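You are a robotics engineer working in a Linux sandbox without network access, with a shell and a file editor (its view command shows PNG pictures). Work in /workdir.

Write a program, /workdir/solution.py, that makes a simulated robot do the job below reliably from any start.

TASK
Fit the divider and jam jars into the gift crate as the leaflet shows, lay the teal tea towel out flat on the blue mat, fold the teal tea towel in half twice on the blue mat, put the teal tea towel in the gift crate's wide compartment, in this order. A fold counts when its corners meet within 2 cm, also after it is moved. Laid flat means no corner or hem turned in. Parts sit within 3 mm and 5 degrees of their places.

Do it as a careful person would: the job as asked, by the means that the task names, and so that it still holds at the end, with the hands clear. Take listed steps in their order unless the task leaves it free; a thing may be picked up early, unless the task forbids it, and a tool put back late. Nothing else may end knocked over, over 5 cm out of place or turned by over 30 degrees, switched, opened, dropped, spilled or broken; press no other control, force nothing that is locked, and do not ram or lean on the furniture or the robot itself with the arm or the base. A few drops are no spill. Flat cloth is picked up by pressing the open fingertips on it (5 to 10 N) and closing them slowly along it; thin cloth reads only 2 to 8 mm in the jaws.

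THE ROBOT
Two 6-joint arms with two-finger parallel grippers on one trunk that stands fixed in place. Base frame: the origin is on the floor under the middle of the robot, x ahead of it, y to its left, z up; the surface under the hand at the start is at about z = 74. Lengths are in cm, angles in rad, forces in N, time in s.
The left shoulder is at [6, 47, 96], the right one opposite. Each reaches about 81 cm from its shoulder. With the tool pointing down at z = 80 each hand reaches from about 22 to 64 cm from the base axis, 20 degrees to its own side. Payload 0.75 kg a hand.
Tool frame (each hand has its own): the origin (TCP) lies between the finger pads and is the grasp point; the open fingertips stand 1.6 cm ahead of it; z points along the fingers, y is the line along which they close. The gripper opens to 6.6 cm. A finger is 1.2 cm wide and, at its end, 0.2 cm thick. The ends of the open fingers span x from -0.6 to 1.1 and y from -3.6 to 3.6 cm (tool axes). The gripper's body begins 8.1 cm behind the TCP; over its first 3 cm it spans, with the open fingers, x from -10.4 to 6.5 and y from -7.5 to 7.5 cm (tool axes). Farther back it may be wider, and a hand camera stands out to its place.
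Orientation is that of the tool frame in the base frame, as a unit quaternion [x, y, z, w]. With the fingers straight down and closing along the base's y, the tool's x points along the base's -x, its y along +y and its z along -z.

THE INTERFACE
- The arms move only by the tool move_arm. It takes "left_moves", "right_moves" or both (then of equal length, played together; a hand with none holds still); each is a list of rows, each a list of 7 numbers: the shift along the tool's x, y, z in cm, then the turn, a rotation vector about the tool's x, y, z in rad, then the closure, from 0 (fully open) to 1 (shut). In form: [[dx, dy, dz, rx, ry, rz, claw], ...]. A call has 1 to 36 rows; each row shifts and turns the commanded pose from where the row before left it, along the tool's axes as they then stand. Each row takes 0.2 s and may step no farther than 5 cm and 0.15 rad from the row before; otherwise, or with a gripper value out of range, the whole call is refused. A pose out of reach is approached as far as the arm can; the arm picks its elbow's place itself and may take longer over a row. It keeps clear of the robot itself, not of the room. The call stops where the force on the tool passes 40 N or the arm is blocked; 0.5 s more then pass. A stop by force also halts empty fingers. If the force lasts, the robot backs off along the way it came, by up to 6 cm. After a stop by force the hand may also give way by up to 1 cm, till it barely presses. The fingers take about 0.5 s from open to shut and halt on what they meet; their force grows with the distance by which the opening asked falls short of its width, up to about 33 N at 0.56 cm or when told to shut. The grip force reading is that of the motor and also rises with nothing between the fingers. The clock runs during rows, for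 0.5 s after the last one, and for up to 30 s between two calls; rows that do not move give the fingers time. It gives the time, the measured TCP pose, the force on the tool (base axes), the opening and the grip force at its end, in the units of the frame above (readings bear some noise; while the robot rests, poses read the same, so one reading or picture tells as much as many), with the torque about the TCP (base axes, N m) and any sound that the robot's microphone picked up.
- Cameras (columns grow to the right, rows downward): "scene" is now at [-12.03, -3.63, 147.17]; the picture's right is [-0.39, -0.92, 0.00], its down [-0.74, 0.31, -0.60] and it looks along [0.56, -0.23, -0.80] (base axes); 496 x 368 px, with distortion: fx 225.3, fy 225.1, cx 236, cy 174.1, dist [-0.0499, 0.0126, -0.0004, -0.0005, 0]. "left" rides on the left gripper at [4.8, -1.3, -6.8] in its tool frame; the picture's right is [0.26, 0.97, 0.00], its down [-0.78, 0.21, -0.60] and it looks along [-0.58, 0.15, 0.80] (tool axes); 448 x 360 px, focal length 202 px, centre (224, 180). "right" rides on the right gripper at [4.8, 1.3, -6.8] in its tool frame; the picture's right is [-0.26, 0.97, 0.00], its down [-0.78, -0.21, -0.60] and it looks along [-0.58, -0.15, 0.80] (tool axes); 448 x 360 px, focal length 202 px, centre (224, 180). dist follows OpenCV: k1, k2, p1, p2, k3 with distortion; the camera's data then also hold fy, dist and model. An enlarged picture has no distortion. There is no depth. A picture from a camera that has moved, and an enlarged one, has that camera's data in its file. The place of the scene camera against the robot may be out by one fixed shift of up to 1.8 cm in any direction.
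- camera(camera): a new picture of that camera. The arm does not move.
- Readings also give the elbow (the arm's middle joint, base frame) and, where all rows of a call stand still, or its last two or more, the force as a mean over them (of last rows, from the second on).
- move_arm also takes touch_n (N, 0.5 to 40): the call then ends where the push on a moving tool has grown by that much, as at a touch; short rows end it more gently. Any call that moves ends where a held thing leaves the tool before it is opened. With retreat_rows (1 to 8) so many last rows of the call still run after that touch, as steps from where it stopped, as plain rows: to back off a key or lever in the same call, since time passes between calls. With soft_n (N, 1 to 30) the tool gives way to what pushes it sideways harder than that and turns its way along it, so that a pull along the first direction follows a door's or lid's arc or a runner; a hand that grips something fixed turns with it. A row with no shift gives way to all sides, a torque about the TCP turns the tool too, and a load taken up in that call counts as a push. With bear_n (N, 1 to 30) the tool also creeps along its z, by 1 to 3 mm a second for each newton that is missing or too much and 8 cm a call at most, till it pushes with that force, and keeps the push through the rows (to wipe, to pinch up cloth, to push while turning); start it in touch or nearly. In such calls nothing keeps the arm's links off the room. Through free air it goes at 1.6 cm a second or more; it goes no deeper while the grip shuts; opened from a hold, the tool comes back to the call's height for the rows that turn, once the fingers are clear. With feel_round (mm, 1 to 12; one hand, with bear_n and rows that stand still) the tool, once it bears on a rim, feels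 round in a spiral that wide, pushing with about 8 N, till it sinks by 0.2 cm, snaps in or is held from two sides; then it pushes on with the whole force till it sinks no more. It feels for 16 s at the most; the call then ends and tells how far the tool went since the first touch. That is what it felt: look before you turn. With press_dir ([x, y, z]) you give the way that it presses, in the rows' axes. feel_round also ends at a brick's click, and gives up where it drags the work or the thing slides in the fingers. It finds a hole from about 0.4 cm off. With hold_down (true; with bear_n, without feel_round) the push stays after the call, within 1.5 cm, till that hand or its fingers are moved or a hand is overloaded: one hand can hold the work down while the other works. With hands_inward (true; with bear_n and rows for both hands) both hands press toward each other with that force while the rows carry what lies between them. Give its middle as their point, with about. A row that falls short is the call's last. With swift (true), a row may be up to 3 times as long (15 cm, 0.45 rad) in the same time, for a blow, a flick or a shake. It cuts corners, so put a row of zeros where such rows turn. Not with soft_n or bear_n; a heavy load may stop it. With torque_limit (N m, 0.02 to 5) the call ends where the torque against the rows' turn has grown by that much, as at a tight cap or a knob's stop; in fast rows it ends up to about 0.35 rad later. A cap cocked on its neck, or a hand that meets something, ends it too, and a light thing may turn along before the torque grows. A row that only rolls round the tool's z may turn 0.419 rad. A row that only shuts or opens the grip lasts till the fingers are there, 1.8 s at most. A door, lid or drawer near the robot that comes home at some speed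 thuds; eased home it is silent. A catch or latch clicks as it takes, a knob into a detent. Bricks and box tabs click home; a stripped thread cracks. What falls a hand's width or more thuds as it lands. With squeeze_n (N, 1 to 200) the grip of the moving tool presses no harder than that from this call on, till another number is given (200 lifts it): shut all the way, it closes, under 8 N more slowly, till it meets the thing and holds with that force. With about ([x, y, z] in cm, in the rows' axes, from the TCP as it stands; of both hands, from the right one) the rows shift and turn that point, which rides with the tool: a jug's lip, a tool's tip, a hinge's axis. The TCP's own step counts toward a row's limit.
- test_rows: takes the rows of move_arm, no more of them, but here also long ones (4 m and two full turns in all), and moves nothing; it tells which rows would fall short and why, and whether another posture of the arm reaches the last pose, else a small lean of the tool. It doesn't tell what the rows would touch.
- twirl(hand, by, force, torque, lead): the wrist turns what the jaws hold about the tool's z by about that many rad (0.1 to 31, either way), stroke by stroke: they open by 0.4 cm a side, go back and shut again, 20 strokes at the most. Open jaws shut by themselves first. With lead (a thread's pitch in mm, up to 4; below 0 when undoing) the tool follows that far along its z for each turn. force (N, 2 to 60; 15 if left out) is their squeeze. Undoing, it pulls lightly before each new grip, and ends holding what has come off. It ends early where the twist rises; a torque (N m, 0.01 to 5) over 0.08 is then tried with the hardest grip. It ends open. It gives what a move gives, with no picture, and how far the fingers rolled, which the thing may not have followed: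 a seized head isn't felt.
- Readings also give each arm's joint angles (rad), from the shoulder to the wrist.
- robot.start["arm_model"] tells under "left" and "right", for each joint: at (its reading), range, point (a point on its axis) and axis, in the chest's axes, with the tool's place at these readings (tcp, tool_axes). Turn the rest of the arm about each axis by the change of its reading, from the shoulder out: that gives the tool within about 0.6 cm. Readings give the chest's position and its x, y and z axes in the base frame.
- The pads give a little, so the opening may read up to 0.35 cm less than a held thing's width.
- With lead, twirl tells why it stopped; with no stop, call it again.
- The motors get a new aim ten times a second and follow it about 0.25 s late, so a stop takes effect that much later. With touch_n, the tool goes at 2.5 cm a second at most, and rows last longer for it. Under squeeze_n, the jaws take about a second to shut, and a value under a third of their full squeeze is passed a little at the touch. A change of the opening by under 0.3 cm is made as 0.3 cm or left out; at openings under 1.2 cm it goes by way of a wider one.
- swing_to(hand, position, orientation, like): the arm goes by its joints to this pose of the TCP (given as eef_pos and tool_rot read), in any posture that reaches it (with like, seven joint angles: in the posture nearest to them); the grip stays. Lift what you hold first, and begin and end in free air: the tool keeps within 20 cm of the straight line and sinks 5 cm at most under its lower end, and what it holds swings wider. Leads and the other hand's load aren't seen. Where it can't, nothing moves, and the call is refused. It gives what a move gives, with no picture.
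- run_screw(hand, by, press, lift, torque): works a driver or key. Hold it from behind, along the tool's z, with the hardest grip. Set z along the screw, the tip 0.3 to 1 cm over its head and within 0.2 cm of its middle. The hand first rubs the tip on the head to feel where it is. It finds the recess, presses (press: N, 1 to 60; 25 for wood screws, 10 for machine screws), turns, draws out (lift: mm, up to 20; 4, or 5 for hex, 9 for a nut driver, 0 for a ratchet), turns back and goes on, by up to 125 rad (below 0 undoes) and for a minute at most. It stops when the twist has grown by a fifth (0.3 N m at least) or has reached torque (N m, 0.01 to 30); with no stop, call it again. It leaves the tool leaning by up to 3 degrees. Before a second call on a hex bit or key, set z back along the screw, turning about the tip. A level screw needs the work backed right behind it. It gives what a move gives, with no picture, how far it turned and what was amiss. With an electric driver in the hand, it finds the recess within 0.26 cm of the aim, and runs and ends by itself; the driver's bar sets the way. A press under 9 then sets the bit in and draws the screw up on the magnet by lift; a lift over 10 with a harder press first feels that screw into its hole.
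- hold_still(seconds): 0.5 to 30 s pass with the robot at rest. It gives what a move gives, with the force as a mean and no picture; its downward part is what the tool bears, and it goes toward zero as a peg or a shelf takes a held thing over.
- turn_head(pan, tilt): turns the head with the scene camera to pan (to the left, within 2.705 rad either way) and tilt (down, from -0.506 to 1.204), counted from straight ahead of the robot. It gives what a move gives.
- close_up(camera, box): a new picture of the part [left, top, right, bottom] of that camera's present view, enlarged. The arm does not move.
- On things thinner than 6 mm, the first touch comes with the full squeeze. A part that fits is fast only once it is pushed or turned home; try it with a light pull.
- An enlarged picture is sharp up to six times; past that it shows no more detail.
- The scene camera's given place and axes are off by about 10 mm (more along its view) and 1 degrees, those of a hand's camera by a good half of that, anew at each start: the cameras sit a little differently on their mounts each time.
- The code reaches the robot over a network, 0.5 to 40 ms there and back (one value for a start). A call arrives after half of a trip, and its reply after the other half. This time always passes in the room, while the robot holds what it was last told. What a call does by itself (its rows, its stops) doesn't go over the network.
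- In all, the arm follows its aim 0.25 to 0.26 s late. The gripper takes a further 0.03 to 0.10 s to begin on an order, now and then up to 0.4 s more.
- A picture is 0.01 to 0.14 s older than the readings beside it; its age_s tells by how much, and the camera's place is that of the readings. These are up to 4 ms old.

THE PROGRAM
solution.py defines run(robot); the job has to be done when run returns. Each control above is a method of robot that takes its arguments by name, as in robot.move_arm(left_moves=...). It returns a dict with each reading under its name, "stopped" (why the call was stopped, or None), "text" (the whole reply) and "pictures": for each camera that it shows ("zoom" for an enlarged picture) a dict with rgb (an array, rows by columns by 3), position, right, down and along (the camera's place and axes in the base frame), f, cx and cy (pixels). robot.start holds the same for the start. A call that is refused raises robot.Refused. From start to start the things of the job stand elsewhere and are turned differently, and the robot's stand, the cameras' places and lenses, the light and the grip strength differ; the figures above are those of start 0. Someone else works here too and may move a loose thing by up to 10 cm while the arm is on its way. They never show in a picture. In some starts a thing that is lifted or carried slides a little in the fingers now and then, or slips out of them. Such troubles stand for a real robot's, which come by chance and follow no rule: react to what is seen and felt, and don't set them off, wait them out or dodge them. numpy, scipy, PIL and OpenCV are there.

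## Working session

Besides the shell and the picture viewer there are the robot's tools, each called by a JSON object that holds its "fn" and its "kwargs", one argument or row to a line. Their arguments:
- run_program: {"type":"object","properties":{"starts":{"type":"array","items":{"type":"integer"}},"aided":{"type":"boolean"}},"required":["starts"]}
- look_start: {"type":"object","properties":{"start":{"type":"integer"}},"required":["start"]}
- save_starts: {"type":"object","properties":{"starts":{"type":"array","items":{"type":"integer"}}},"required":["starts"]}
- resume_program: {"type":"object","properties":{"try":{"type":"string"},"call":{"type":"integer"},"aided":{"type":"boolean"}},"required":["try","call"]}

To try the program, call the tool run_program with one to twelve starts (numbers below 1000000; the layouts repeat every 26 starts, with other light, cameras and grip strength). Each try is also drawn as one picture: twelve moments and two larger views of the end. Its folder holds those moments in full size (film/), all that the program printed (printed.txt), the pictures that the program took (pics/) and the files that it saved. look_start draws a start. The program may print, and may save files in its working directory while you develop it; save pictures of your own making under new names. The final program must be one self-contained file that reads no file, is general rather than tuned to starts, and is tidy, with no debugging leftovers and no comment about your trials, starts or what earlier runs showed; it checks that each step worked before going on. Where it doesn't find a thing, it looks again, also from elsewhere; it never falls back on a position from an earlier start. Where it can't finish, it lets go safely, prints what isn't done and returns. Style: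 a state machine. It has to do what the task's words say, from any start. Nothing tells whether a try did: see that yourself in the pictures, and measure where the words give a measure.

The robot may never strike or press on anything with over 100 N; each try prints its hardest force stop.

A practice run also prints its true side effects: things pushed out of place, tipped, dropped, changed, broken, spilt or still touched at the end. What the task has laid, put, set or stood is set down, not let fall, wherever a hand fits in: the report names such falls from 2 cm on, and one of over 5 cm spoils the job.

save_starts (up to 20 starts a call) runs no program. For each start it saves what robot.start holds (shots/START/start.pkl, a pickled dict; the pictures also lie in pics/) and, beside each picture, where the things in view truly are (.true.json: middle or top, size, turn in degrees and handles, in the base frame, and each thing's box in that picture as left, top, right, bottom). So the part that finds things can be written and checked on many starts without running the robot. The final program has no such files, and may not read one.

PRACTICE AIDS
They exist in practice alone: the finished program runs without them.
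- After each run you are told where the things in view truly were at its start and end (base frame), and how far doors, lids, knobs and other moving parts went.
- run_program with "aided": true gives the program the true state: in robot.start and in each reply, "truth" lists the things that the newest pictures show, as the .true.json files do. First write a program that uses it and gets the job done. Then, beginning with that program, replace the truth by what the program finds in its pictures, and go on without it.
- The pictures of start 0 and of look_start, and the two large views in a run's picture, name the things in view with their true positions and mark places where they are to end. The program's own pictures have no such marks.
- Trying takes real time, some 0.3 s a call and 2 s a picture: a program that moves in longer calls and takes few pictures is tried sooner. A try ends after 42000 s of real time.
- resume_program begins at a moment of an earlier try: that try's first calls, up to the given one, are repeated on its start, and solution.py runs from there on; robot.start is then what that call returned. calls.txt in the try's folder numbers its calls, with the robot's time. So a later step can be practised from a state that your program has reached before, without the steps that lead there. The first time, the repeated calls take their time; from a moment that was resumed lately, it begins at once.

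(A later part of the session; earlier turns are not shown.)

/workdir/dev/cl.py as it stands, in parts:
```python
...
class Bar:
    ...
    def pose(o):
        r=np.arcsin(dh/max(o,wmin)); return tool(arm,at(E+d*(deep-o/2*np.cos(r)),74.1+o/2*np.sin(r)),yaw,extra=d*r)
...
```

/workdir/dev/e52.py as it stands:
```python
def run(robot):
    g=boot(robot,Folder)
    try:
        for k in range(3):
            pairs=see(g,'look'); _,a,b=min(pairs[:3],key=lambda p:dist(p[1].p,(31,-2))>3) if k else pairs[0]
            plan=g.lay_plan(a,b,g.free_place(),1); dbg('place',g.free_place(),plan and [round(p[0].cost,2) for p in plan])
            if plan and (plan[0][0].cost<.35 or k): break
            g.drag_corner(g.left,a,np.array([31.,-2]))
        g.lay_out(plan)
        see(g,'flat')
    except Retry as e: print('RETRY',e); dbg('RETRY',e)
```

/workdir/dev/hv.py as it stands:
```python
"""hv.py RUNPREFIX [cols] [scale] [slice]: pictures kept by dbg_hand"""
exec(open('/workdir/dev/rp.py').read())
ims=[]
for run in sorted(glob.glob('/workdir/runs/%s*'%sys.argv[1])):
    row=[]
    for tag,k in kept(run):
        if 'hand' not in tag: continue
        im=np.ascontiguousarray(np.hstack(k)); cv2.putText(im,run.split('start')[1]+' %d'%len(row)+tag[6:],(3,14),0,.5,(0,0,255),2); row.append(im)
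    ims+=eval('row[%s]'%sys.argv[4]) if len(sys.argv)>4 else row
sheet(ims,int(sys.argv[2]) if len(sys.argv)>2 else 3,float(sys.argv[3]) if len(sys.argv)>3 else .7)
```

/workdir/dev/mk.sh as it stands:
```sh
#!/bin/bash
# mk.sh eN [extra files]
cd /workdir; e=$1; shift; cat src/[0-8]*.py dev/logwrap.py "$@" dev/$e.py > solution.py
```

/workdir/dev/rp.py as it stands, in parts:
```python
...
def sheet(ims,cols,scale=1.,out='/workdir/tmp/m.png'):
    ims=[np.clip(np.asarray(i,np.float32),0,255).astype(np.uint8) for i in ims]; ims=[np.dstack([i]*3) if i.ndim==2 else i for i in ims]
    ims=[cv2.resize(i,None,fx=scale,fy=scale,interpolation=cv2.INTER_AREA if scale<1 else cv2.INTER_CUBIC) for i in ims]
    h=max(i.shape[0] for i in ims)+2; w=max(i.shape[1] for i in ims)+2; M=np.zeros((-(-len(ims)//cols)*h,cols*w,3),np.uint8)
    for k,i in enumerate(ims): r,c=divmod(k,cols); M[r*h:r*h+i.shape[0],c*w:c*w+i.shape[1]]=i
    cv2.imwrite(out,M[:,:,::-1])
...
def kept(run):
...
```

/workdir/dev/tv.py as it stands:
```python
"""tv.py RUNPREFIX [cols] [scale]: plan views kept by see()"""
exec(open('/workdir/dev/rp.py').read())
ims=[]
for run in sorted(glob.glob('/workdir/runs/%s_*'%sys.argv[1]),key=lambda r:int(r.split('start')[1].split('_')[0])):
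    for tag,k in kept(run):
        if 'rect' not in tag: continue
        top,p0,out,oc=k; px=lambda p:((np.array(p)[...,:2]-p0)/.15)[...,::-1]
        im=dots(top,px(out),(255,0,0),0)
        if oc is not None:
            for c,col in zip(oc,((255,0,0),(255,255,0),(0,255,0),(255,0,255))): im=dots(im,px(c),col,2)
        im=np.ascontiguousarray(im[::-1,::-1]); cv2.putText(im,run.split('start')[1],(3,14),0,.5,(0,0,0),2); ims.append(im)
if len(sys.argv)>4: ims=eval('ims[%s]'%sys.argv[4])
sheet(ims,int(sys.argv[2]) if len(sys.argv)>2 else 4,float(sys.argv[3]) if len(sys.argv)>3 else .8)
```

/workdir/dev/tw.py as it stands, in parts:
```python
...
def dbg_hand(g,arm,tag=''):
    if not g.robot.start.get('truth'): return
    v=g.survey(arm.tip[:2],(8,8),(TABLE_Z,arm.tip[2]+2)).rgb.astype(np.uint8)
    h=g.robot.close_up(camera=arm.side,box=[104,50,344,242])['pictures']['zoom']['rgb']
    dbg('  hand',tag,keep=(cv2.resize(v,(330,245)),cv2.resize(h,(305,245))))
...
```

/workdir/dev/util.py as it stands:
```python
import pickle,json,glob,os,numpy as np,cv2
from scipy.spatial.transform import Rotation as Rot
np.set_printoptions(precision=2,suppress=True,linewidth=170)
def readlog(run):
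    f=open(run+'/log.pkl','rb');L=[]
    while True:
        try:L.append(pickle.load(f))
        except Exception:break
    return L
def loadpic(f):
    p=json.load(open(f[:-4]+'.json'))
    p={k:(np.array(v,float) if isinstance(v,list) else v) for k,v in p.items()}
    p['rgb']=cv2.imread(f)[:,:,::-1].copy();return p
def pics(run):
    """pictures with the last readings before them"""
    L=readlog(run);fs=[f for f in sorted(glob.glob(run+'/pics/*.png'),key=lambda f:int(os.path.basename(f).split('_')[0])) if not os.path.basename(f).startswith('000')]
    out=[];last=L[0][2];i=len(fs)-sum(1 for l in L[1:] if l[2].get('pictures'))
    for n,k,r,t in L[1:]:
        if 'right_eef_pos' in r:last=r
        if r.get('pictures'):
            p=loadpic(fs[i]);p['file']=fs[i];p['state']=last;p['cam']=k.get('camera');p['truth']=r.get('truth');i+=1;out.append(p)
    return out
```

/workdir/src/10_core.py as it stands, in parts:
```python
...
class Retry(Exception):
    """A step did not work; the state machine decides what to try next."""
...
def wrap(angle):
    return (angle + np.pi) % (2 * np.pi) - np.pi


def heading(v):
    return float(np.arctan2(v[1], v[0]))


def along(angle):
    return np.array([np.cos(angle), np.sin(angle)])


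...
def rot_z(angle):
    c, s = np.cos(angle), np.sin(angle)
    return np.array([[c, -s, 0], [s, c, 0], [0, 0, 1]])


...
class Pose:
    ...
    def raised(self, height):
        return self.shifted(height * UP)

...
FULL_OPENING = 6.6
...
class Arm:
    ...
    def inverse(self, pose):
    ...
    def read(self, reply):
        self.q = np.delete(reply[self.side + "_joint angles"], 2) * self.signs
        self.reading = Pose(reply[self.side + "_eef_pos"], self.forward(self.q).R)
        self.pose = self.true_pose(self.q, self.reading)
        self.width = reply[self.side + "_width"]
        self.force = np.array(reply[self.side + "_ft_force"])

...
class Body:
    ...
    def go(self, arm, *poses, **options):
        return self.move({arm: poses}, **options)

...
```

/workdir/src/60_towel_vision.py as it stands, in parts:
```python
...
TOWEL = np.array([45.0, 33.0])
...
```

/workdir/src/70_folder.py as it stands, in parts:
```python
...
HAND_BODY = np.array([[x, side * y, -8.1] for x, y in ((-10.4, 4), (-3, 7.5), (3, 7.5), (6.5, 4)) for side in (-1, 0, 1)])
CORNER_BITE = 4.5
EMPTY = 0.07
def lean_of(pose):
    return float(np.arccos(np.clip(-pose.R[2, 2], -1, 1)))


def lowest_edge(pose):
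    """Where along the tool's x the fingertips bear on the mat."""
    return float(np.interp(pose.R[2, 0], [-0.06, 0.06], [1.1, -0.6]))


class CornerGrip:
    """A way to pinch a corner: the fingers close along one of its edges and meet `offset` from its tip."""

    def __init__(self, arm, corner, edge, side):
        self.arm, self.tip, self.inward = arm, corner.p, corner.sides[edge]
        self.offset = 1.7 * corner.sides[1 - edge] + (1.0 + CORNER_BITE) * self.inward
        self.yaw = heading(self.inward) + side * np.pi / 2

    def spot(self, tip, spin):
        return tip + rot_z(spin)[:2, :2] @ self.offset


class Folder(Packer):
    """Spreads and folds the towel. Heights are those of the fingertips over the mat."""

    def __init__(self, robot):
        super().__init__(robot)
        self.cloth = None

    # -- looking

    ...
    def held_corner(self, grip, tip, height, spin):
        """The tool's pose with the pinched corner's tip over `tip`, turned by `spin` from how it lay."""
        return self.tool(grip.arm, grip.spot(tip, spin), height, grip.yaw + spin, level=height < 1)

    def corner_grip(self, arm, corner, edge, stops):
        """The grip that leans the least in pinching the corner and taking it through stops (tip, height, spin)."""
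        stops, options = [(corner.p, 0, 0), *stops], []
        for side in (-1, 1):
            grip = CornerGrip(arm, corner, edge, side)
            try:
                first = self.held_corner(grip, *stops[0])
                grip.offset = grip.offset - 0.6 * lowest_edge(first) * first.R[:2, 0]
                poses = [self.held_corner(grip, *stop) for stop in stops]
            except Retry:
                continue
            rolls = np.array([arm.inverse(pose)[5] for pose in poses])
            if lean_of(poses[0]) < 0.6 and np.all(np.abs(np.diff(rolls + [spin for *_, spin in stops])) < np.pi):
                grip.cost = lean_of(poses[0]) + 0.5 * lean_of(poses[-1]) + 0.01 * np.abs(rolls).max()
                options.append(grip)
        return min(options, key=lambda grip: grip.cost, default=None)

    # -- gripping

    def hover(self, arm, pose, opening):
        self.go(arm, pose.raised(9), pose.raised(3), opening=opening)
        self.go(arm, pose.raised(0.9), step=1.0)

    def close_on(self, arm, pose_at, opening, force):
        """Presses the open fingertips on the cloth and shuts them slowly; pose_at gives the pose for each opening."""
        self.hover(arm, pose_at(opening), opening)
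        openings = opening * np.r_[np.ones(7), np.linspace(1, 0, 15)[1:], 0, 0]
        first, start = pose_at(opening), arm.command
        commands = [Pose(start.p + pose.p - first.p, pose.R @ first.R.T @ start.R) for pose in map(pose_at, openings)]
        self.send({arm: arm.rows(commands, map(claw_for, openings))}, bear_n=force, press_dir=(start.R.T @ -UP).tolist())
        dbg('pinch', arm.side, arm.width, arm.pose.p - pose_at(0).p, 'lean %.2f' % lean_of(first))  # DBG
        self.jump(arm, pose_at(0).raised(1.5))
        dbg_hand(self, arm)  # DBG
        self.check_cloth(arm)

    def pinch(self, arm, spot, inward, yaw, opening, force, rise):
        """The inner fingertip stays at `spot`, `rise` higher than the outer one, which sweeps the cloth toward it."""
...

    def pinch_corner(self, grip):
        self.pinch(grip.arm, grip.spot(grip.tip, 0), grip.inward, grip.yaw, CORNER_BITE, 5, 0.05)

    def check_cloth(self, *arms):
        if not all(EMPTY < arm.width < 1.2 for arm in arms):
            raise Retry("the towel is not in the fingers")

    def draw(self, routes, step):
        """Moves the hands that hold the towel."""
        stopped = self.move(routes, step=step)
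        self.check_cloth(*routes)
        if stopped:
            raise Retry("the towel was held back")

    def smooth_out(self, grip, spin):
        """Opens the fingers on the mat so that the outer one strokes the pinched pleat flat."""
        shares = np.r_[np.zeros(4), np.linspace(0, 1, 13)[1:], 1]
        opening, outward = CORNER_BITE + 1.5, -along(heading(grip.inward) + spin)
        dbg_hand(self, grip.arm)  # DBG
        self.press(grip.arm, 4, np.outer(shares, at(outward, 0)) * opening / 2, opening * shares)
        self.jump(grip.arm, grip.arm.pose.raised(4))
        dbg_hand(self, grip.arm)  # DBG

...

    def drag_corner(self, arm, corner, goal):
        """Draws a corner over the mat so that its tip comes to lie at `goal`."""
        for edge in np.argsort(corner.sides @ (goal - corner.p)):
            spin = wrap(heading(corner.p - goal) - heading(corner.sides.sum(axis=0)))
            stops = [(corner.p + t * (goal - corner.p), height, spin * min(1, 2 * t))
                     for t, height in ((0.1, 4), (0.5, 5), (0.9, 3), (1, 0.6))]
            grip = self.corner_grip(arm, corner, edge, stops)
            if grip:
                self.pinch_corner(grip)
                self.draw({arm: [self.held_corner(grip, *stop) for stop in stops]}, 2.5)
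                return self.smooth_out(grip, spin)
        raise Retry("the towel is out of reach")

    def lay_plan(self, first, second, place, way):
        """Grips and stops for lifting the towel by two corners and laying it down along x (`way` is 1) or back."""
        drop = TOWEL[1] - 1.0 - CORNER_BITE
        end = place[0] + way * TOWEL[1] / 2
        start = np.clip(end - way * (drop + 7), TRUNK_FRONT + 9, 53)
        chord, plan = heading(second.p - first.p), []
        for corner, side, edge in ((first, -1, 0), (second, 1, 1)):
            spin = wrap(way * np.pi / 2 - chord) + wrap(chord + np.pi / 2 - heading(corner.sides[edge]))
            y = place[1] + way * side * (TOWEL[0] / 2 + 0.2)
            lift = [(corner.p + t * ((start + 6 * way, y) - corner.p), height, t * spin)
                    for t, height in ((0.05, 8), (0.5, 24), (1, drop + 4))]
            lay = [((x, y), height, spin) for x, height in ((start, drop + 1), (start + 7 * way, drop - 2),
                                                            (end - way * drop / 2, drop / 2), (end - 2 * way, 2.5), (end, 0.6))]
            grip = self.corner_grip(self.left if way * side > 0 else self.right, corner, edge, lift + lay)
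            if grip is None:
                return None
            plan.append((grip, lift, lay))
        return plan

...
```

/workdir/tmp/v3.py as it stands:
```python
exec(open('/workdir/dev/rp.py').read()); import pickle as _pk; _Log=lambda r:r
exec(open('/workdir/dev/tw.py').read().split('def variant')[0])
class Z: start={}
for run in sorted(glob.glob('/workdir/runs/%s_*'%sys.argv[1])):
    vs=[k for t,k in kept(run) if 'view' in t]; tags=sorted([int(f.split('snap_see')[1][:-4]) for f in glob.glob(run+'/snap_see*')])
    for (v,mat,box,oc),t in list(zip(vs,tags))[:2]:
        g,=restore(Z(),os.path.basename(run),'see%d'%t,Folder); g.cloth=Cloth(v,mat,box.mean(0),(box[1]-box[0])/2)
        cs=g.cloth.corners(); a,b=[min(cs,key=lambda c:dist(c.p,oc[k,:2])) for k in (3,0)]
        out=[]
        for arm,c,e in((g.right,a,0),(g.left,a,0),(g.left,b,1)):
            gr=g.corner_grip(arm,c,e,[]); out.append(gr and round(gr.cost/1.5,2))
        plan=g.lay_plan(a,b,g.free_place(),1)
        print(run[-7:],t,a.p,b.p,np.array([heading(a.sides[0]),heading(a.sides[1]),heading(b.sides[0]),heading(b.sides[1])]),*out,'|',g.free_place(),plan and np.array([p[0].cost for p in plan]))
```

```bash
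cd /workdir && for s in 4 5 6 7 8 10; do echo == $s; grep -v -e '^cal' -e SNAP -e view -e hand -e '^crate' -e 'rect' -e look runs/097_start$s/dbg.txt | tail -n +3 | sed 's/np.float64//g' | cut -c1-150; done; python3 dev/tv.py 097 7 .55; cp tmp/m.png tmp/m1.png;  python3 dev/hv.py 097_start[45] 3 .8 5:
```

```text
== 4
pinch left 0.47 [-0.17 -1.    0.23] lean 0.01
  pairs [('1.56', '3/1.8', '0/0.3'), ('1.22', '0/0.3', '1/3.7'), ('1.22', '1/3.7', '2/1.6')]
place [44.   -4.64] [(0.07), (0.71)]
pinch right 0.23 [ 0.69 -0.27  0.48] lean 0.06
pinch left 0.47 [-0.11 -1.25  0.12] lean 0.56
T 78 hang w 0.23 0.23 top 107.7 open 0.09 [[28.3, 17.6, 104.4], [30.1, 16.9, 78.3], [26.8, -25.8, 76.9], [29.8, -27.5, 104.3]]
T 81 laid w 0.23 0.23 top 76.6 open 0.88 [[55.9, 17.1, 74.1], [25.8, 17.2, 74.1], [26.7, -27.8, 74.1], [57.4, -26.7, 74.7]]
T 96 flat w 6.01 6.01 top 75.9 open 0.91 [[61.2, 17.0, 74.1], [27.6, 18.1, 74.1], [27.4, -27.2, 74.1], [59.0, -24.5, 74.8]]
  pairs [('1.67', '1/0.7', '2/0.6'), ('1.55', '0/0.4', '1/0.7'), ('1.02', '3/1.1', '0/0.4')]
== 5
pinch left 0.4 [-0.1  -0.91  0.29] lean 0.01
  pairs [('1.38', '3/0.2', '0/0.2'), ('1.28', '2/0.3', '3/0.2'), ('1.18', '1/3.1', '2/0.3')]
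place [44.   -4.62] [(0.07), (0.57)]
pinch right 0.22 [1.13 0.35 0.28] lean 0.06
pinch left 0.22 [-0.2  -0.78  0.32] lean 0.40
T 78 hang w 0.22 0.22 top 107.6 open 0.11 [[29.2, 18.1, 104.2], [27.7, 16.5, 77.7], [28.1, -27.6, 78.8], [29.7, -27.2, 102.5]]
T 81 laid w 0.22 0.22 top 77.0 open 0.86 [[56.8, 17.9, 74.1], [26.4, 16.9, 74.1], [28.7, -28.3, 74.1], [55.1, -26.9, 74.1]]
T 96 flat w 6.05 5.98 top 75.8 open 0.93 [[62.3, 17.5, 74.1], [29.2, 16.9, 74.1], [31.2, -28.4, 74.1], [60.6, -26.8, 74.1]]
  pairs [('1.62', '1/0.1', '2/0.4'), ('1.52', '3/1.2', '0/0.5'), ('1.51', '2/0.4', '3/1.2')]
== 6
pinch left 0.4 [-0.05 -0.98  0.16] lean 0.01
  pairs [('1.36', '1/2.9', '2/0.1'), ('1.35', '2/0.1', '0/0.6'), ('1.32', '3/9.1', '0/0.6')]
place [44.   -3.51] None
pinch left 0.23 [1.44 1.02 0.03] lean 0.42
  pairs [('1.40', '0/0.5', '2/0.6'), ('1.26', '2/0.6', '3/2.2'), ('1.00', '2/0.6', '0/0.5')]
place [44.   -3.51] None
pinch left 0.56 [ 1.43 -0.5  -0.02] lean 0.40
== 7
pinch left 0.25 [-0.04 -0.7   0.16] lean 0.01
  pairs [('1.44', '3/1.0', '0/0.3'), ('1.28', '1/3.6', '2/6.5'), ('1.24', '2/6.5', '3/1.0')]
place [44.   3.1] None
pinch left 0.0 [-0.54 -0.61  0.25] lean 0.01
RETRY the towel is not in the fingers
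== 8
pinch left 0.36 [-0.18 -0.96  0.14] lean 0.01
  pairs [('1.45', '2/1.2', '0/0.5'), ('1.21', '2/10.4', '0/0.5'), ('1.21', '3/2.4', '0/0.5')]
place [44.  -3.9] None
RETRY the towel is out of reach
== 10
pinch left 0.24 [-0.2  -0.18  0.14] lean 0.01
  pairs [('1.54', '2/0.5', '3/0.3'), ('1.50', '3/0.3', '0/0.3'), ('1.35', '1/3.1', '2/0.5')]
place [44.   -2.01] [(0.02), (0.42)]
pinch right 0.24 [ 0.45  0.   -0.01] lean 0.01
pinch left 0.24 [-0.37 -0.63  0.13] lean 0.32
T 78 hang w 0.24 0.24 top 108.1 open 0.1 [[29.0, 21.1, 104.8], [26.0, 20.6, 77.9], [27.4, -23.8, 77.3], [28.7, -24.7, 104.2]]
T 80 laid w 0.24 0.24 top 76.9 open 0.88 [[56.2, 20.7, 74.0], [26.0, 20.2, 74.1], [26.6, -24.9, 74.1], [56.8, -24.5, 74.1]]
T 95 flat w 5.97 5.94 top 74.8 open 1.0 [[62.0, 20.4, 74.1], [28.7, 21.4, 74.1], [27.4, -23.8, 74.1], [60.4, -25.0, 74.1]]
  pairs [('1.72', '3/0.3', '0/0.7'), ('1.65', '1/0.2', '2/0.1'), ('1.60', '0/0.7', '1/0.2')]
```

View /workdir/tmp/m1.png

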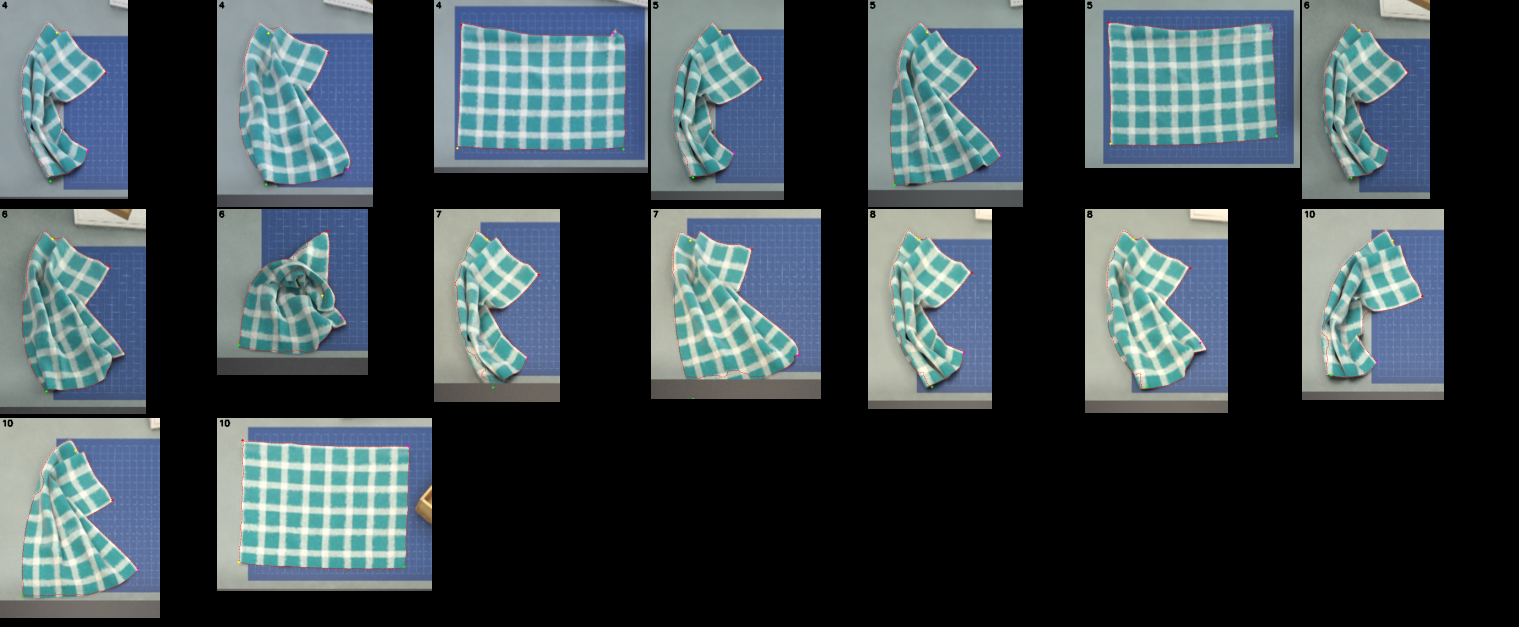

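View /workdir/tmp/m.png

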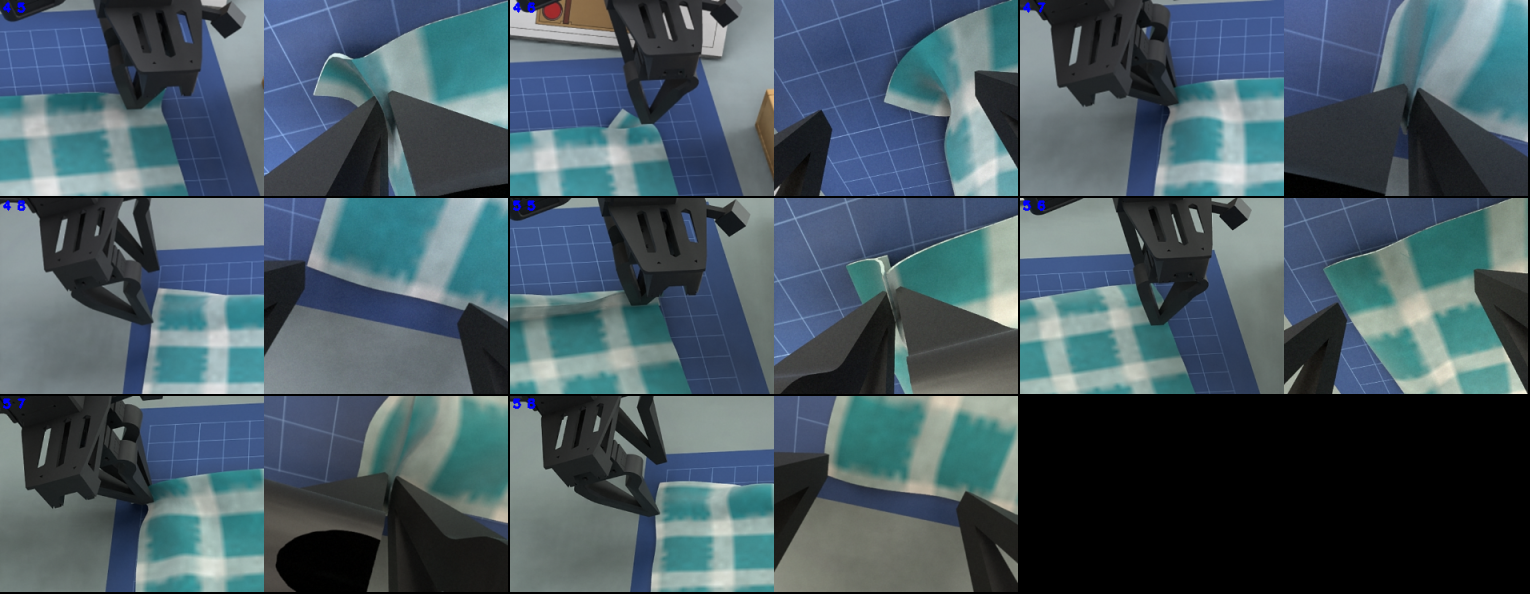

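```bash
cd /workdir && python3 - <<'E'
p='src/70_folder.py'; s=open(p).read()
a=s.index('class CornerGrip:'); b=s.index('class Folder(')
s=s[:a]+'''class CornerGrip:
    """A way to pinch a corner: the outer fingertip starts at `start` from its tip and sweeps along `inward`."""

    def __init__(self, arm, corner, askew, side):
        self.arm, self.tip, self.bite = arm, corner.p, BITES[0]
        self.inward = along(heading(corner.inward) + askew)
        self.start = (0.8 + 1.2 * abs(askew)) * corner.inward
        self.yaw = heading(self.inward) + side * np.pi / 2

    def spot(self, tip, spin):
        return tip + rot_z(spin)[:2, :2] @ (self.start + self.bite * self.inward)


'''+s[b:]
s=s.replace("CORNER_BITE = 4.5","BITES = (4.8, 5.8, 4.0)")
a=s.index('    def corner_grip('); b=s.index('    # -- gripping')
s=s[:a]+'''    def corner_grip(self, arm, corner, stops, askews):
        """The grip that leans the least in pinching the corner and taking it through stops (tip, height, spin)."""
        stops, options = [(corner.p, 0, 0), *stops], []
        for askew, side in itertools.product(askews, (-1, 1)):
            grip = CornerGrip(arm, corner, askew, side)
            try:
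                first = self.held_corner(grip, *stops[0])
                grip.start = grip.start - lowest_edge(first) * first.R[:2, 0]
                poses = [self.held_corner(grip, *stop) for stop in stops]
            except Retry:
                continue
            rolls = np.array([arm.inverse(pose)[5] for pose in poses])
            if lean_of(poses[0]) < 0.6 and np.all(np.abs(np.diff(rolls + [spin for *_, spin in stops])) < np.pi):
                grip.cost = lean_of(poses[0]) + 0.5 * lean_of(poses[-1]) + 0.5 * abs(askew) + 0.01 * np.abs(rolls).max()
                options.append(grip)
        return min(options, key=lambda grip: grip.cost, default=None)

'''+s[b:]
a=s.index('    def pinch_corner('); b=s.index('    def check_cloth')
s=s[:a]+'''    def pinch_corner(self, grip):
        for grip.bite in BITES:
            self.pinch(grip.arm, grip.spot(grip.tip, 0), grip.inward, grip.yaw, grip.bite, 5, 0.05)
            if grip.arm.width > EMPTY:
                break
            self.go(grip.arm, grip.arm.pose.raised(3), step=1.5)
        self.check_cloth(grip.arm)

'''+s[b:]
s=s.replace("        dbg_hand(self, arm)  # DBG\n        self.check_cloth(arm)\n","        dbg_hand(self, arm)  # DBG\n")
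s=s.replace("opening, outward = CORNER_BITE + 1.5,","opening, outward = min(FULL_OPENING, grip.bite + 1.5),")
a=s.index('    def drag_corner('); b=s.index('    def lay_plan')
s=s[:a]+'''    def drag_corner(self, arm, corner, goal):
        """Draws a corner over the mat so that its tip comes to lie at `goal`."""
        spin = wrap(heading(corner.p - goal) - heading(corner.inward))
        stops = [(corner.p + t * (goal - corner.p), height, spin * min(1, 2 * t))
                 for t, height in ((0.1, 4), (0.5, 5), (0.9, 3), (1, 0.6))]
        grip = self.corner_grip(arm, corner, stops, (0, -0.4, 0.4, -0.75, 0.75))
        if grip is None:
            raise Retry("the towel is out of reach")
        self.pinch_corner(grip)
        self.draw({arm: [self.held_corner(grip, *stop) for stop in stops]}, 2.5)
        self.smooth_out(grip, spin)

'''+s[b:]
s=s.replace("drop = TOWEL[1] - 1.0 - CORNER_BITE","drop = TOWEL[1] - 4").replace("TRUNK_FRONT + 9, 53)","TRUNK_FRONT + 7.5, 53)")
s=s.replace("""        for corner, side, edge in ((first, -1, 0), (second, 1, 1)):
            spin = wrap(way * np.pi / 2 - chord) + wrap(chord + np.pi / 2 - heading(corner.sides[edge]))
""","""        for corner, side in ((first, -1), (second, 1)):
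            spin = wrap(way * np.pi / 2 - chord) + wrap(chord + np.pi / 2 + side * np.pi / 4 - heading(corner.inward))
""").replace("self.right, corner, edge, lift + lay)","self.right, corner, lift + lay,\n                                    side * np.array([0, 0.4, 0.75, -0.25]))")
open(p,'w').write(s)
p='dev/e52.py'; s=open(p).read()
s=s.replace("            g.drag_corner","            if k: raise Retry('no plan')\n            g.drag_corner")
open(p,'w').write(s)
p='tmp/v3.py'; s=open(p).read()
s=s.replace("g.corner_grip(arm,c,e,[])","g.corner_grip(arm,c,[],[0])")
open(p,'w').write(s)
E
python3 tmp/v3.py 095 | cut -c1-12,62-; bash dev/mk.sh e52 dev/tw.py
```

```text
_start1 48 [None 0.01 0.28 | [44.   -4.42] None
_start1 64 [0.31 0.01 0.37 | [44.   -4.42] [0.38 0.48]
start10 48 [None 0.01 0.16 | [44. -2.] None
start10 64 [0.19 0.01 0.2 | [44. -2.] [0.27 0.3 ]
_start3 48 [None 0.01 0.42 | [44.   -4.43] [0.63 0.53]
_start3 64 [0.39 0.0 0.42 | [44.   -4.43] [0.42 0.53]
_start4 48 [None 0.01 0.38 | [44.   -4.57] None
_start4 64 [0.41 0.0 None | [44.   -4.57] [0.42 0.73]
_start5 48 [None 0.01 0.26 | [44.   -4.52] None
_start5 64 [0.29 0.01 0.39 | [44.   -4.52] [0.34 0.52]
_start6 48 [None 0.01 0.38 | [44.   -3.46] None
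_start6 64 [0.41 0.0 0.51 | [44.   -3.46] [0.46 0.62]
_start7 48 [None 0.01 0.0 | [44.    3.15] None
_start7 64 [0.17 0.01 0.13 | [44.    3.15] [0.3  0.16]
_start8 48 [0.55 0.01 0.43 | [44.   -3.88] [0.59 0.54]
_start8 64 [0.45 0.0 0.55 | [44.   -3.88] [0.52 0.66]
```

{"fn": "run_program", "kwargs": {
  "starts": [4,5,6,7,8,10],
  "aided": true
}}

```text
start 4: the program ran to its end; ended at 151 s after 96 calls; force stops 0; side effects: none; picture: runs/098_start4/film.png
truly, at the start (base frame, cm): crate divider middle [43.0, -48.0, 77.0], turned -90.0 degrees; strawberry jam jar middle [47.5, -59.8, 78.0], turned -90.0 degrees; quince jam jar middle [51.8, -53.3, 78.0], turned -90.0 degrees; gooseberry jam jar middle [38.5, -59.8, 78.0], turned -90.0 degrees; rhubarb jam jar middle [34.2, -53.3, 78.0], turned -90.0 degrees; blackberry jam jar middle [43.0, -53.3, 78.0], turned -90.0 degrees; teal tea towel middle [46.3, 22.7, 75.5], its own corners [[56.2, 7.4, 74.1], [67.2, 20.7, 74.1], [26.8, 22.4, 74.1], [35.0, 12.3, 74.1]], 37% lying open; blue mat top [45.0, -7.0, 74.0], turned -90.0 degrees; gift crate's wide compartment top [43.0, -54.1, 74.6], turned -90.0 degrees; gift crate middle [43.0, -50.5, 76.1], turned -90.0 degrees
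truly, at the end (base frame, cm): crate divider middle [43.0, -48.0, 77.0], turned -90.0 degrees; strawberry jam jar middle [47.5, -59.8, 78.0], turned -90.0 degrees; quince jam jar middle [51.8, -53.3, 78.0], turned -90.0 degrees; gooseberry jam jar middle [38.5, -59.8, 78.0], turned -90.0 degrees; rhubarb jam jar middle [34.2, -53.3, 78.0], turned -90.0 degrees; blackberry jam jar middle [43.0, -53.3, 78.0], turned -90.0 degrees; teal tea towel middle [43.3, -5.8, 74.1], its own corners [[58.5, 16.6, 74.1], [26.8, 16.8, 74.1], [27.5, -28.3, 74.1], [60.3, -28.2, 74.1]], 97% lying open; blue mat top [45.0, -7.0, 74.0], turned -90.0 degrees; gift crate's wide compartment top [43.0, -54.1, 74.6], turned -90.0 degrees; gift crate middle [43.0, -50.5, 76.1], turned -90.0 degrees

start 5: the program ran to its end; ended at 149 s after 96 calls; force stops 0; side effects: none; picture: runs/098_start5/film.png
truly, at the start (base frame, cm): crate divider middle [48.3, -49.6, 77.0], turned -99.0 degrees; strawberry jam jar middle [50.9, -62.0, 78.0], turned -99.0 degrees; quince jam jar middle [56.1, -56.3, 78.0], turned -99.0 degrees; gooseberry jam jar middle [42.0, -60.6, 78.0], turned -99.0 degrees; rhubarb jam jar middle [38.8, -53.5, 78.0], turned -99.0 degrees; blackberry jam jar middle [47.5, -54.9, 78.0], turned -99.0 degrees; teal tea towel middle [44.6, 22.6, 75.5], its own corners [[52.3, 6.1, 74.1], [65.0, 17.6, 74.1], [25.3, 25.0, 74.1], [32.0, 13.9, 74.1]], 37% lying open; blue mat top [45.0, -7.0, 74.0], turned -90.0 degrees; gift crate's wide compartment top [47.3, -55.6, 74.6], turned -99.0 degrees; gift crate middle [47.9, -52.1, 76.1], turned -99.0 degrees
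truly, at the end (base frame, cm): crate divider middle [48.3, -49.6, 77.0], turned -99.0 degrees; strawberry jam jar middle [50.9, -62.0, 78.0], turned -99.0 degrees; quince jam jar middle [56.1, -56.3, 78.0], turned -99.0 degrees; gooseberry jam jar middle [42.0, -60.6, 78.0], turned -99.0 degrees; rhubarb jam jar middle [38.8, -53.5, 78.0], turned -99.0 degrees; blackberry jam jar middle [47.5, -54.9, 78.0], turned -99.0 degrees; teal tea towel middle [42.8, -5.0, 74.1], its own corners [[54.3, 17.1, 74.1], [26.4, 17.6, 74.1], [27.3, -27.7, 74.1], [60.2, -26.8, 74.3]], 96% lying open; blue mat top [45.0, -7.0, 74.0], turned -90.0 degrees; gift crate's wide compartment top [47.3, -55.6, 74.6], turned -99.0 degrees; gift crate middle [47.9, -52.1, 76.1], turned -99.0 degrees

start 6: the program ran to its end; ended at 149 s after 96 calls; force stops 0; side effects: none; picture: runs/098_start6/film.png
truly, at the start (base frame, cm): crate divider middle [43.1, -50.1, 77.0], turned 58.0 degrees; strawberry jam jar middle [45.6, -37.7, 78.0], turned 58.0 degrees; quince jam jar middle [38.5, -40.9, 78.0], turned 58.0 degrees; gooseberry jam jar middle [53.2, -42.6, 78.0], turned 58.0 degrees; rhubarb jam jar middle [53.3, -50.4, 78.0], turned 58.0 degrees; blackberry jam jar middle [45.9, -45.6, 78.0], turned 58.0 degrees; teal tea towel middle [46.9, 21.2, 75.5], its own corners [[56.6, 5.7, 74.1], [67.7, 18.8, 74.1], [27.4, 21.1, 74.1], [35.4, 11.0, 74.1]], 37% lying open; blue mat top [45.0, -7.0, 74.0], turned -90.0 degrees; gift crate's wide compartment top [46.3, -45.0, 74.6], turned 58.0 degrees; gift crate middle [44.4, -48.0, 76.1], turned 58.0 degrees
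truly, at the end (base frame, cm): crate divider middle [43.1, -50.1, 77.0], turned 58.0 degrees; strawberry jam jar middle [45.6, -37.7, 78.0], turned 58.0 degrees; quince jam jar middle [38.5, -40.9, 78.0], turned 58.0 degrees; gooseberry jam jar middle [53.2, -42.6, 78.0], turned 58.0 degrees; rhubarb jam jar middle [53.3, -50.4, 78.0], turned 58.0 degrees; blackberry jam jar middle [45.9, -45.6, 78.0], turned 58.0 degrees; teal tea towel middle [43.8, -4.2, 74.1], its own corners [[59.8, 17.9, 74.1], [28.4, 18.9, 74.1], [27.7, -26.5, 74.1], [60.4, -26.6, 74.1]], 98% lying open; blue mat top [45.0, -7.0, 74.0], turned -90.0 degrees; gift crate's wide compartment top [46.3, -45.0, 74.6], turned 58.0 degrees; gift crate middle [44.4, -48.0, 76.1], turned 58.0 degrees

start 7: the program ran to its end; ended at 150 s after 96 calls; force stops 0; side effects: none; picture: runs/098_start7/film.png
truly, at the start (base frame, cm): crate divider middle [53.8, -39.8, 77.0], turned -86.0 degrees; strawberry jam jar middle [59.1, -51.3, 78.0], turned -86.0 degrees; quince jam jar middle [63.0, -44.5, 78.0], turned -86.0 degrees; gooseberry jam jar middle [50.2, -51.9, 78.0], turned -86.0 degrees; rhubarb jam jar middle [45.4, -45.7, 78.0], turned -86.0 degrees; blackberry jam jar middle [54.2, -45.1, 78.0], turned -86.0 degrees; teal tea towel middle [40.3, 27.7, 75.4], its own corners [[51.6, 13.1, 74.1], [61.3, 27.3, 74.1], [20.9, 25.6, 74.1], [29.0, 16.1, 74.1]], 37% lying open; blue mat top [45.0, 3.0, 74.0], turned -90.0 degrees; gift crate's wide compartment top [54.2, -45.9, 74.6], turned -86.0 degrees; gift crate middle [54.0, -42.3, 76.1], turned -86.0 degrees
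truly, at the end (base frame, cm): crate divider middle [53.8, -39.8, 77.0], turned -86.0 degrees; strawberry jam jar middle [59.1, -51.3, 78.0], turned -86.0 degrees; quince jam jar middle [63.0, -44.5, 78.0], turned -86.0 degrees; gooseberry jam jar middle [50.2, -51.9, 78.0], turned -86.0 degrees; rhubarb jam jar middle [45.4, -45.7, 78.0], turned -86.0 degrees; blackberry jam jar middle [54.2, -45.1, 78.0], turned -86.0 degrees; teal tea towel middle [42.6, 2.8, 74.1], its own corners [[59.4, 25.0, 74.1], [26.3, 25.7, 74.1], [26.4, -19.7, 74.1], [59.5, -19.5, 74.2]], 99% lying open; blue mat top [45.0, 3.0, 74.0], turned -90.0 degrees; gift crate's wide compartment top [54.2, -45.9, 74.6], turned -86.0 degrees; gift crate middle [54.0, -42.3, 76.1], turned -86.0 degrees

start 8: the program ran to its end; ended at 119 s after 76 calls; force stops 0; side effects: jc towel is still touched; picture: runs/098_start8/film.png
truly, at the start (base frame, cm): crate divider middle [49.7, -43.9, 77.0], turned -175.0 degrees; strawberry jam jar middle [38.3, -49.3, 78.0], turned -175.0 degrees; quince jam jar middle [45.1, -53.1, 78.0], turned -175.0 degrees; gooseberry jam jar middle [37.6, -40.4, 78.0], turned -175.0 degrees; rhubarb jam jar middle [43.7, -35.6, 78.0], turned -175.0 degrees; blackberry jam jar middle [44.4, -44.3, 78.0], turned -175.0 degrees; teal tea towel middle [45.0, 18.0, 75.5], its own corners [[56.9, 4.2, 74.1], [66.0, 18.7, 74.1], [25.8, 15.1, 74.1], [35.2, 6.3, 74.1]], 37% lying open; blue mat top [45.0, -7.0, 74.0], turned -90.0 degrees; gift crate middle [47.2, -44.1, 76.1], turned -175.0 degrees
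truly, at the end (base frame, cm): crate divider middle [49.7, -43.9, 77.0], turned -175.0 degrees; strawberry jam jar middle [38.3, -49.3, 78.0], turned -175.0 degrees; quince jam jar middle [45.1, -53.1, 78.0], turned -175.0 degrees; gooseberry jam jar middle [37.6, -40.4, 78.0], turned -175.0 degrees; rhubarb jam jar middle [43.7, -35.6, 78.0], turned -175.0 degrees; blackberry jam jar middle [44.4, -44.3, 78.0], turned -175.0 degrees; teal tea towel middle [44.8, 15.7, 75.1], its own corners [[58.3, 6.8, 74.8], [65.8, 18.8, 74.1], [24.9, 16.6, 74.1], [30.2, 0.7, 74.1]], 49% lying open; blue mat top [45.0, -7.0, 74.0], turned -90.0 degrees; jam gift leaflet middle [79.2, -18.7, 87.3], turned -94.0 degrees
RETRY the towel is not in the fingers

start 10: the program ran to its end; ended at 156 s after 97 calls; force stops 0; side effects: none; picture: runs/098_start10/film.png
truly, at the start (base frame, cm): crate divider middle [47.2, -48.4, 77.0], turned 140.0 degrees; strawberry jam jar middle [35.3, -44.3, 78.0], turned 140.0 degrees; quince jam jar middle [37.5, -51.7, 78.0], turned 140.0 degrees; gooseberry jam jar middle [41.1, -37.4, 78.0], turned 140.0 degrees; rhubarb jam jar middle [48.8, -38.3, 78.0], turned 140.0 degrees; blackberry jam jar middle [43.2, -45.0, 78.0], turned 140.0 degrees; teal tea towel middle [44.0, 22.9, 75.5], its own corners [[47.5, 5.0, 74.1], [62.6, 13.2, 74.1], [25.8, 29.9, 74.1], [29.7, 17.5, 74.1]], 37% lying open; blue mat top [45.0, -7.0, 74.0], turned -90.0 degrees; gift crate's wide compartment top [42.6, -44.5, 74.6], turned 140.0 degrees; gift crate middle [45.3, -46.8, 76.1], turned 140.0 degrees
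truly, at the end (base frame, cm): crate divider middle [47.2, -48.4, 77.0], turned 140.0 degrees; strawberry jam jar middle [35.3, -44.3, 78.0], turned 140.0 degrees; quince jam jar middle [37.5, -51.7, 78.0], turned 140.0 degrees; gooseberry jam jar middle [41.1, -37.4, 78.0], turned 140.0 degrees; rhubarb jam jar middle [48.8, -38.3, 78.0], turned 140.0 degrees; blackberry jam jar middle [43.2, -45.0, 78.0], turned 140.0 degrees; teal tea towel middle [45.6, -2.7, 74.1], its own corners [[59.0, 17.2, 74.1], [28.5, 19.2, 74.2], [30.5, -26.0, 74.1], [63.3, -24.3, 74.2]], 97% lying open; blue mat top [45.0, -7.0, 74.0], turned -90.0 degrees; gift crate's wide compartment top [42.6, -44.5, 74.6], turned 140.0 degrees; gift crate middle [45.3, -46.8, 76.1], turned 140.0 degrees
```

```bash
cd /workdir && for s in 4 5 6 7 8 10; do echo == $s; grep -e pinch -e STOP -e 'T.*hang' -e 'T.*laid' runs/098_start$s/dbg.txt | tail -n +2 | cut -c1-150; grep rect runs/098_start$s/dbg.txt | tail -1; done; python3 dev/tv.py 098 6 .7 2::3; cp tmp/m.png tmp/m1.png;  python3 dev/hv.py 098_start[14568] 3 .8 'slice(4,None,1) if 0 else slice(4,9,1)' 2>/dev/null; python3 - <<'E'
exec(open('/workdir/dev/rp.py').read())
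ims=[]
for s in (4,5,6,10,8):
    row=[np.hstack(k) for t,k in kept('/workdir/runs/098_start%d'%s) if 'hand' in t]
    ims+=[row[i] for i in (4,7,8) if i<len(row)]
sheet(ims,3,.75)
E
```

```text
== 4
pinch right 0.23 [ 0.48 -0.3   0.39] lean 0.22
pinch left 0.47 [ 0.61 -1.3  -0.19] lean 0.54
T 78 hang w 0.23 0.23 top 109.5 open 0.17 [[27.1, 15.7, 106.5], [22.2, 18.1, 79.9], [23.7, -25.5, 77.6], [26.6, -23.7, 106.0]]
T 81 laid w 0.23 0.27 top 76.2 open 0.94 [[55.9, 15.6, 74.1], [26.6, 18.1, 74.1], [25.5, -27.2, 74.1], [55.9, -24.4, 74.1]]
  rect [43.88 -5.9 ] 1.58 [45.05 33.16] flaw 1.10 1.19
== 5
pinch right 0.22 [ 0.45 -0.39  0.24] lean 0.20
pinch left 0.18 [ 0.17 -1.23  0.16] lean 0.38
T 78 hang w 0.14 0.22 top 108.1 open 0.22 [[26.3, 16.0, 105.1], [21.0, 17.8, 78.6], [24.8, -26.9, 77.7], [28.0, -23.9, 106.2]]
T 81 laid w 0.18 0.22 top 75.6 open 0.94 [[53.5, 15.7, 74.0], [26.4, 17.7, 74.1], [26.6, -27.5, 74.1], [57.0, -24.2, 74.1]]
  rect [42.53 -4.98] 1.6 [44.72 33.13] flaw 1.65 1.53
== 6
pinch right 0.23 [ 0.72 -0.23  0.07] lean 0.18
pinch left 0.2 [ 0.95 -1.08 -0.05] lean 0.56
T 78 hang w 0.2 0.23 top 108.8 open 0.21 [[28.3, 16.2, 106.5], [25.2, 18.9, 79.7], [26.0, -26.0, 78.2], [27.4, -23.8, 106.1]]
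T 81 laid w 0.2 0.23 top 75.4 open 0.94 [[57.3, 16.7, 74.1], [28.4, 19.7, 74.1], [25.5, -25.5, 74.1], [56.4, -24.1, 74.1]]
  rect [43.33 -4.32] 1.56 [44.72 32.98] flaw 0.69 0.75
== 7
pinch right 0.23 [ 0.48 -0.43  0.07] lean 0.10
pinch left 0.2 [ 0.31 -0.93  0.05] lean 0.14
T 78 hang w 0.18 0.22 top 108.5 open 0.18 [[27.2, 24.0, 106.6], [25.5, 26.6, 79.4], [23.6, -18.3, 77.5], [27.3, -16.4, 106.1]]
T 81 laid w 0.18 0.22 top 75.8 open 0.97 [[55.9, 23.8, 74.3], [26.1, 25.7, 74.1], [26.0, -19.6, 74.1], [56.6, -16.7, 74.1]]
  rect [42.74  2.94] 1.57 [44.9  33.47] flaw 0.80 1.00
== 8
pinch right 0.23 [ 0.19 -0.2  -0.07] lean 0.20
pinch left 4.84 [ 0.82 -2.68 -0.02] lean 0.56
  rect [45.21 14.75] 0.36 [41.15 21.35] flaw 6.28 16.46
== 10
pinch right 0.24 [ 0.29 -0.04  0.04] lean 0.12
pinch left 0.21 [ 0.01 -1.2   0.05] lean 0.26
T 79 hang w 0.21 0.24 top 108.5 open 0.13 [[27.9, 18.3, 106.1], [24.8, 20.9, 79.0], [25.7, -23.2, 78.2], [29.2, -20.6, 105.4]]
T 82 laid w 0.21 0.24 top 75.9 open 0.95 [[56.9, 18.1, 74.0], [28.3, 21.6, 74.2], [26.9, -23.8, 74.1], [58.6, -21.3, 74.1]]
  rect [45.13 -2.83] 1.62 [45.05 32.95] flaw 2.14 2.17
```

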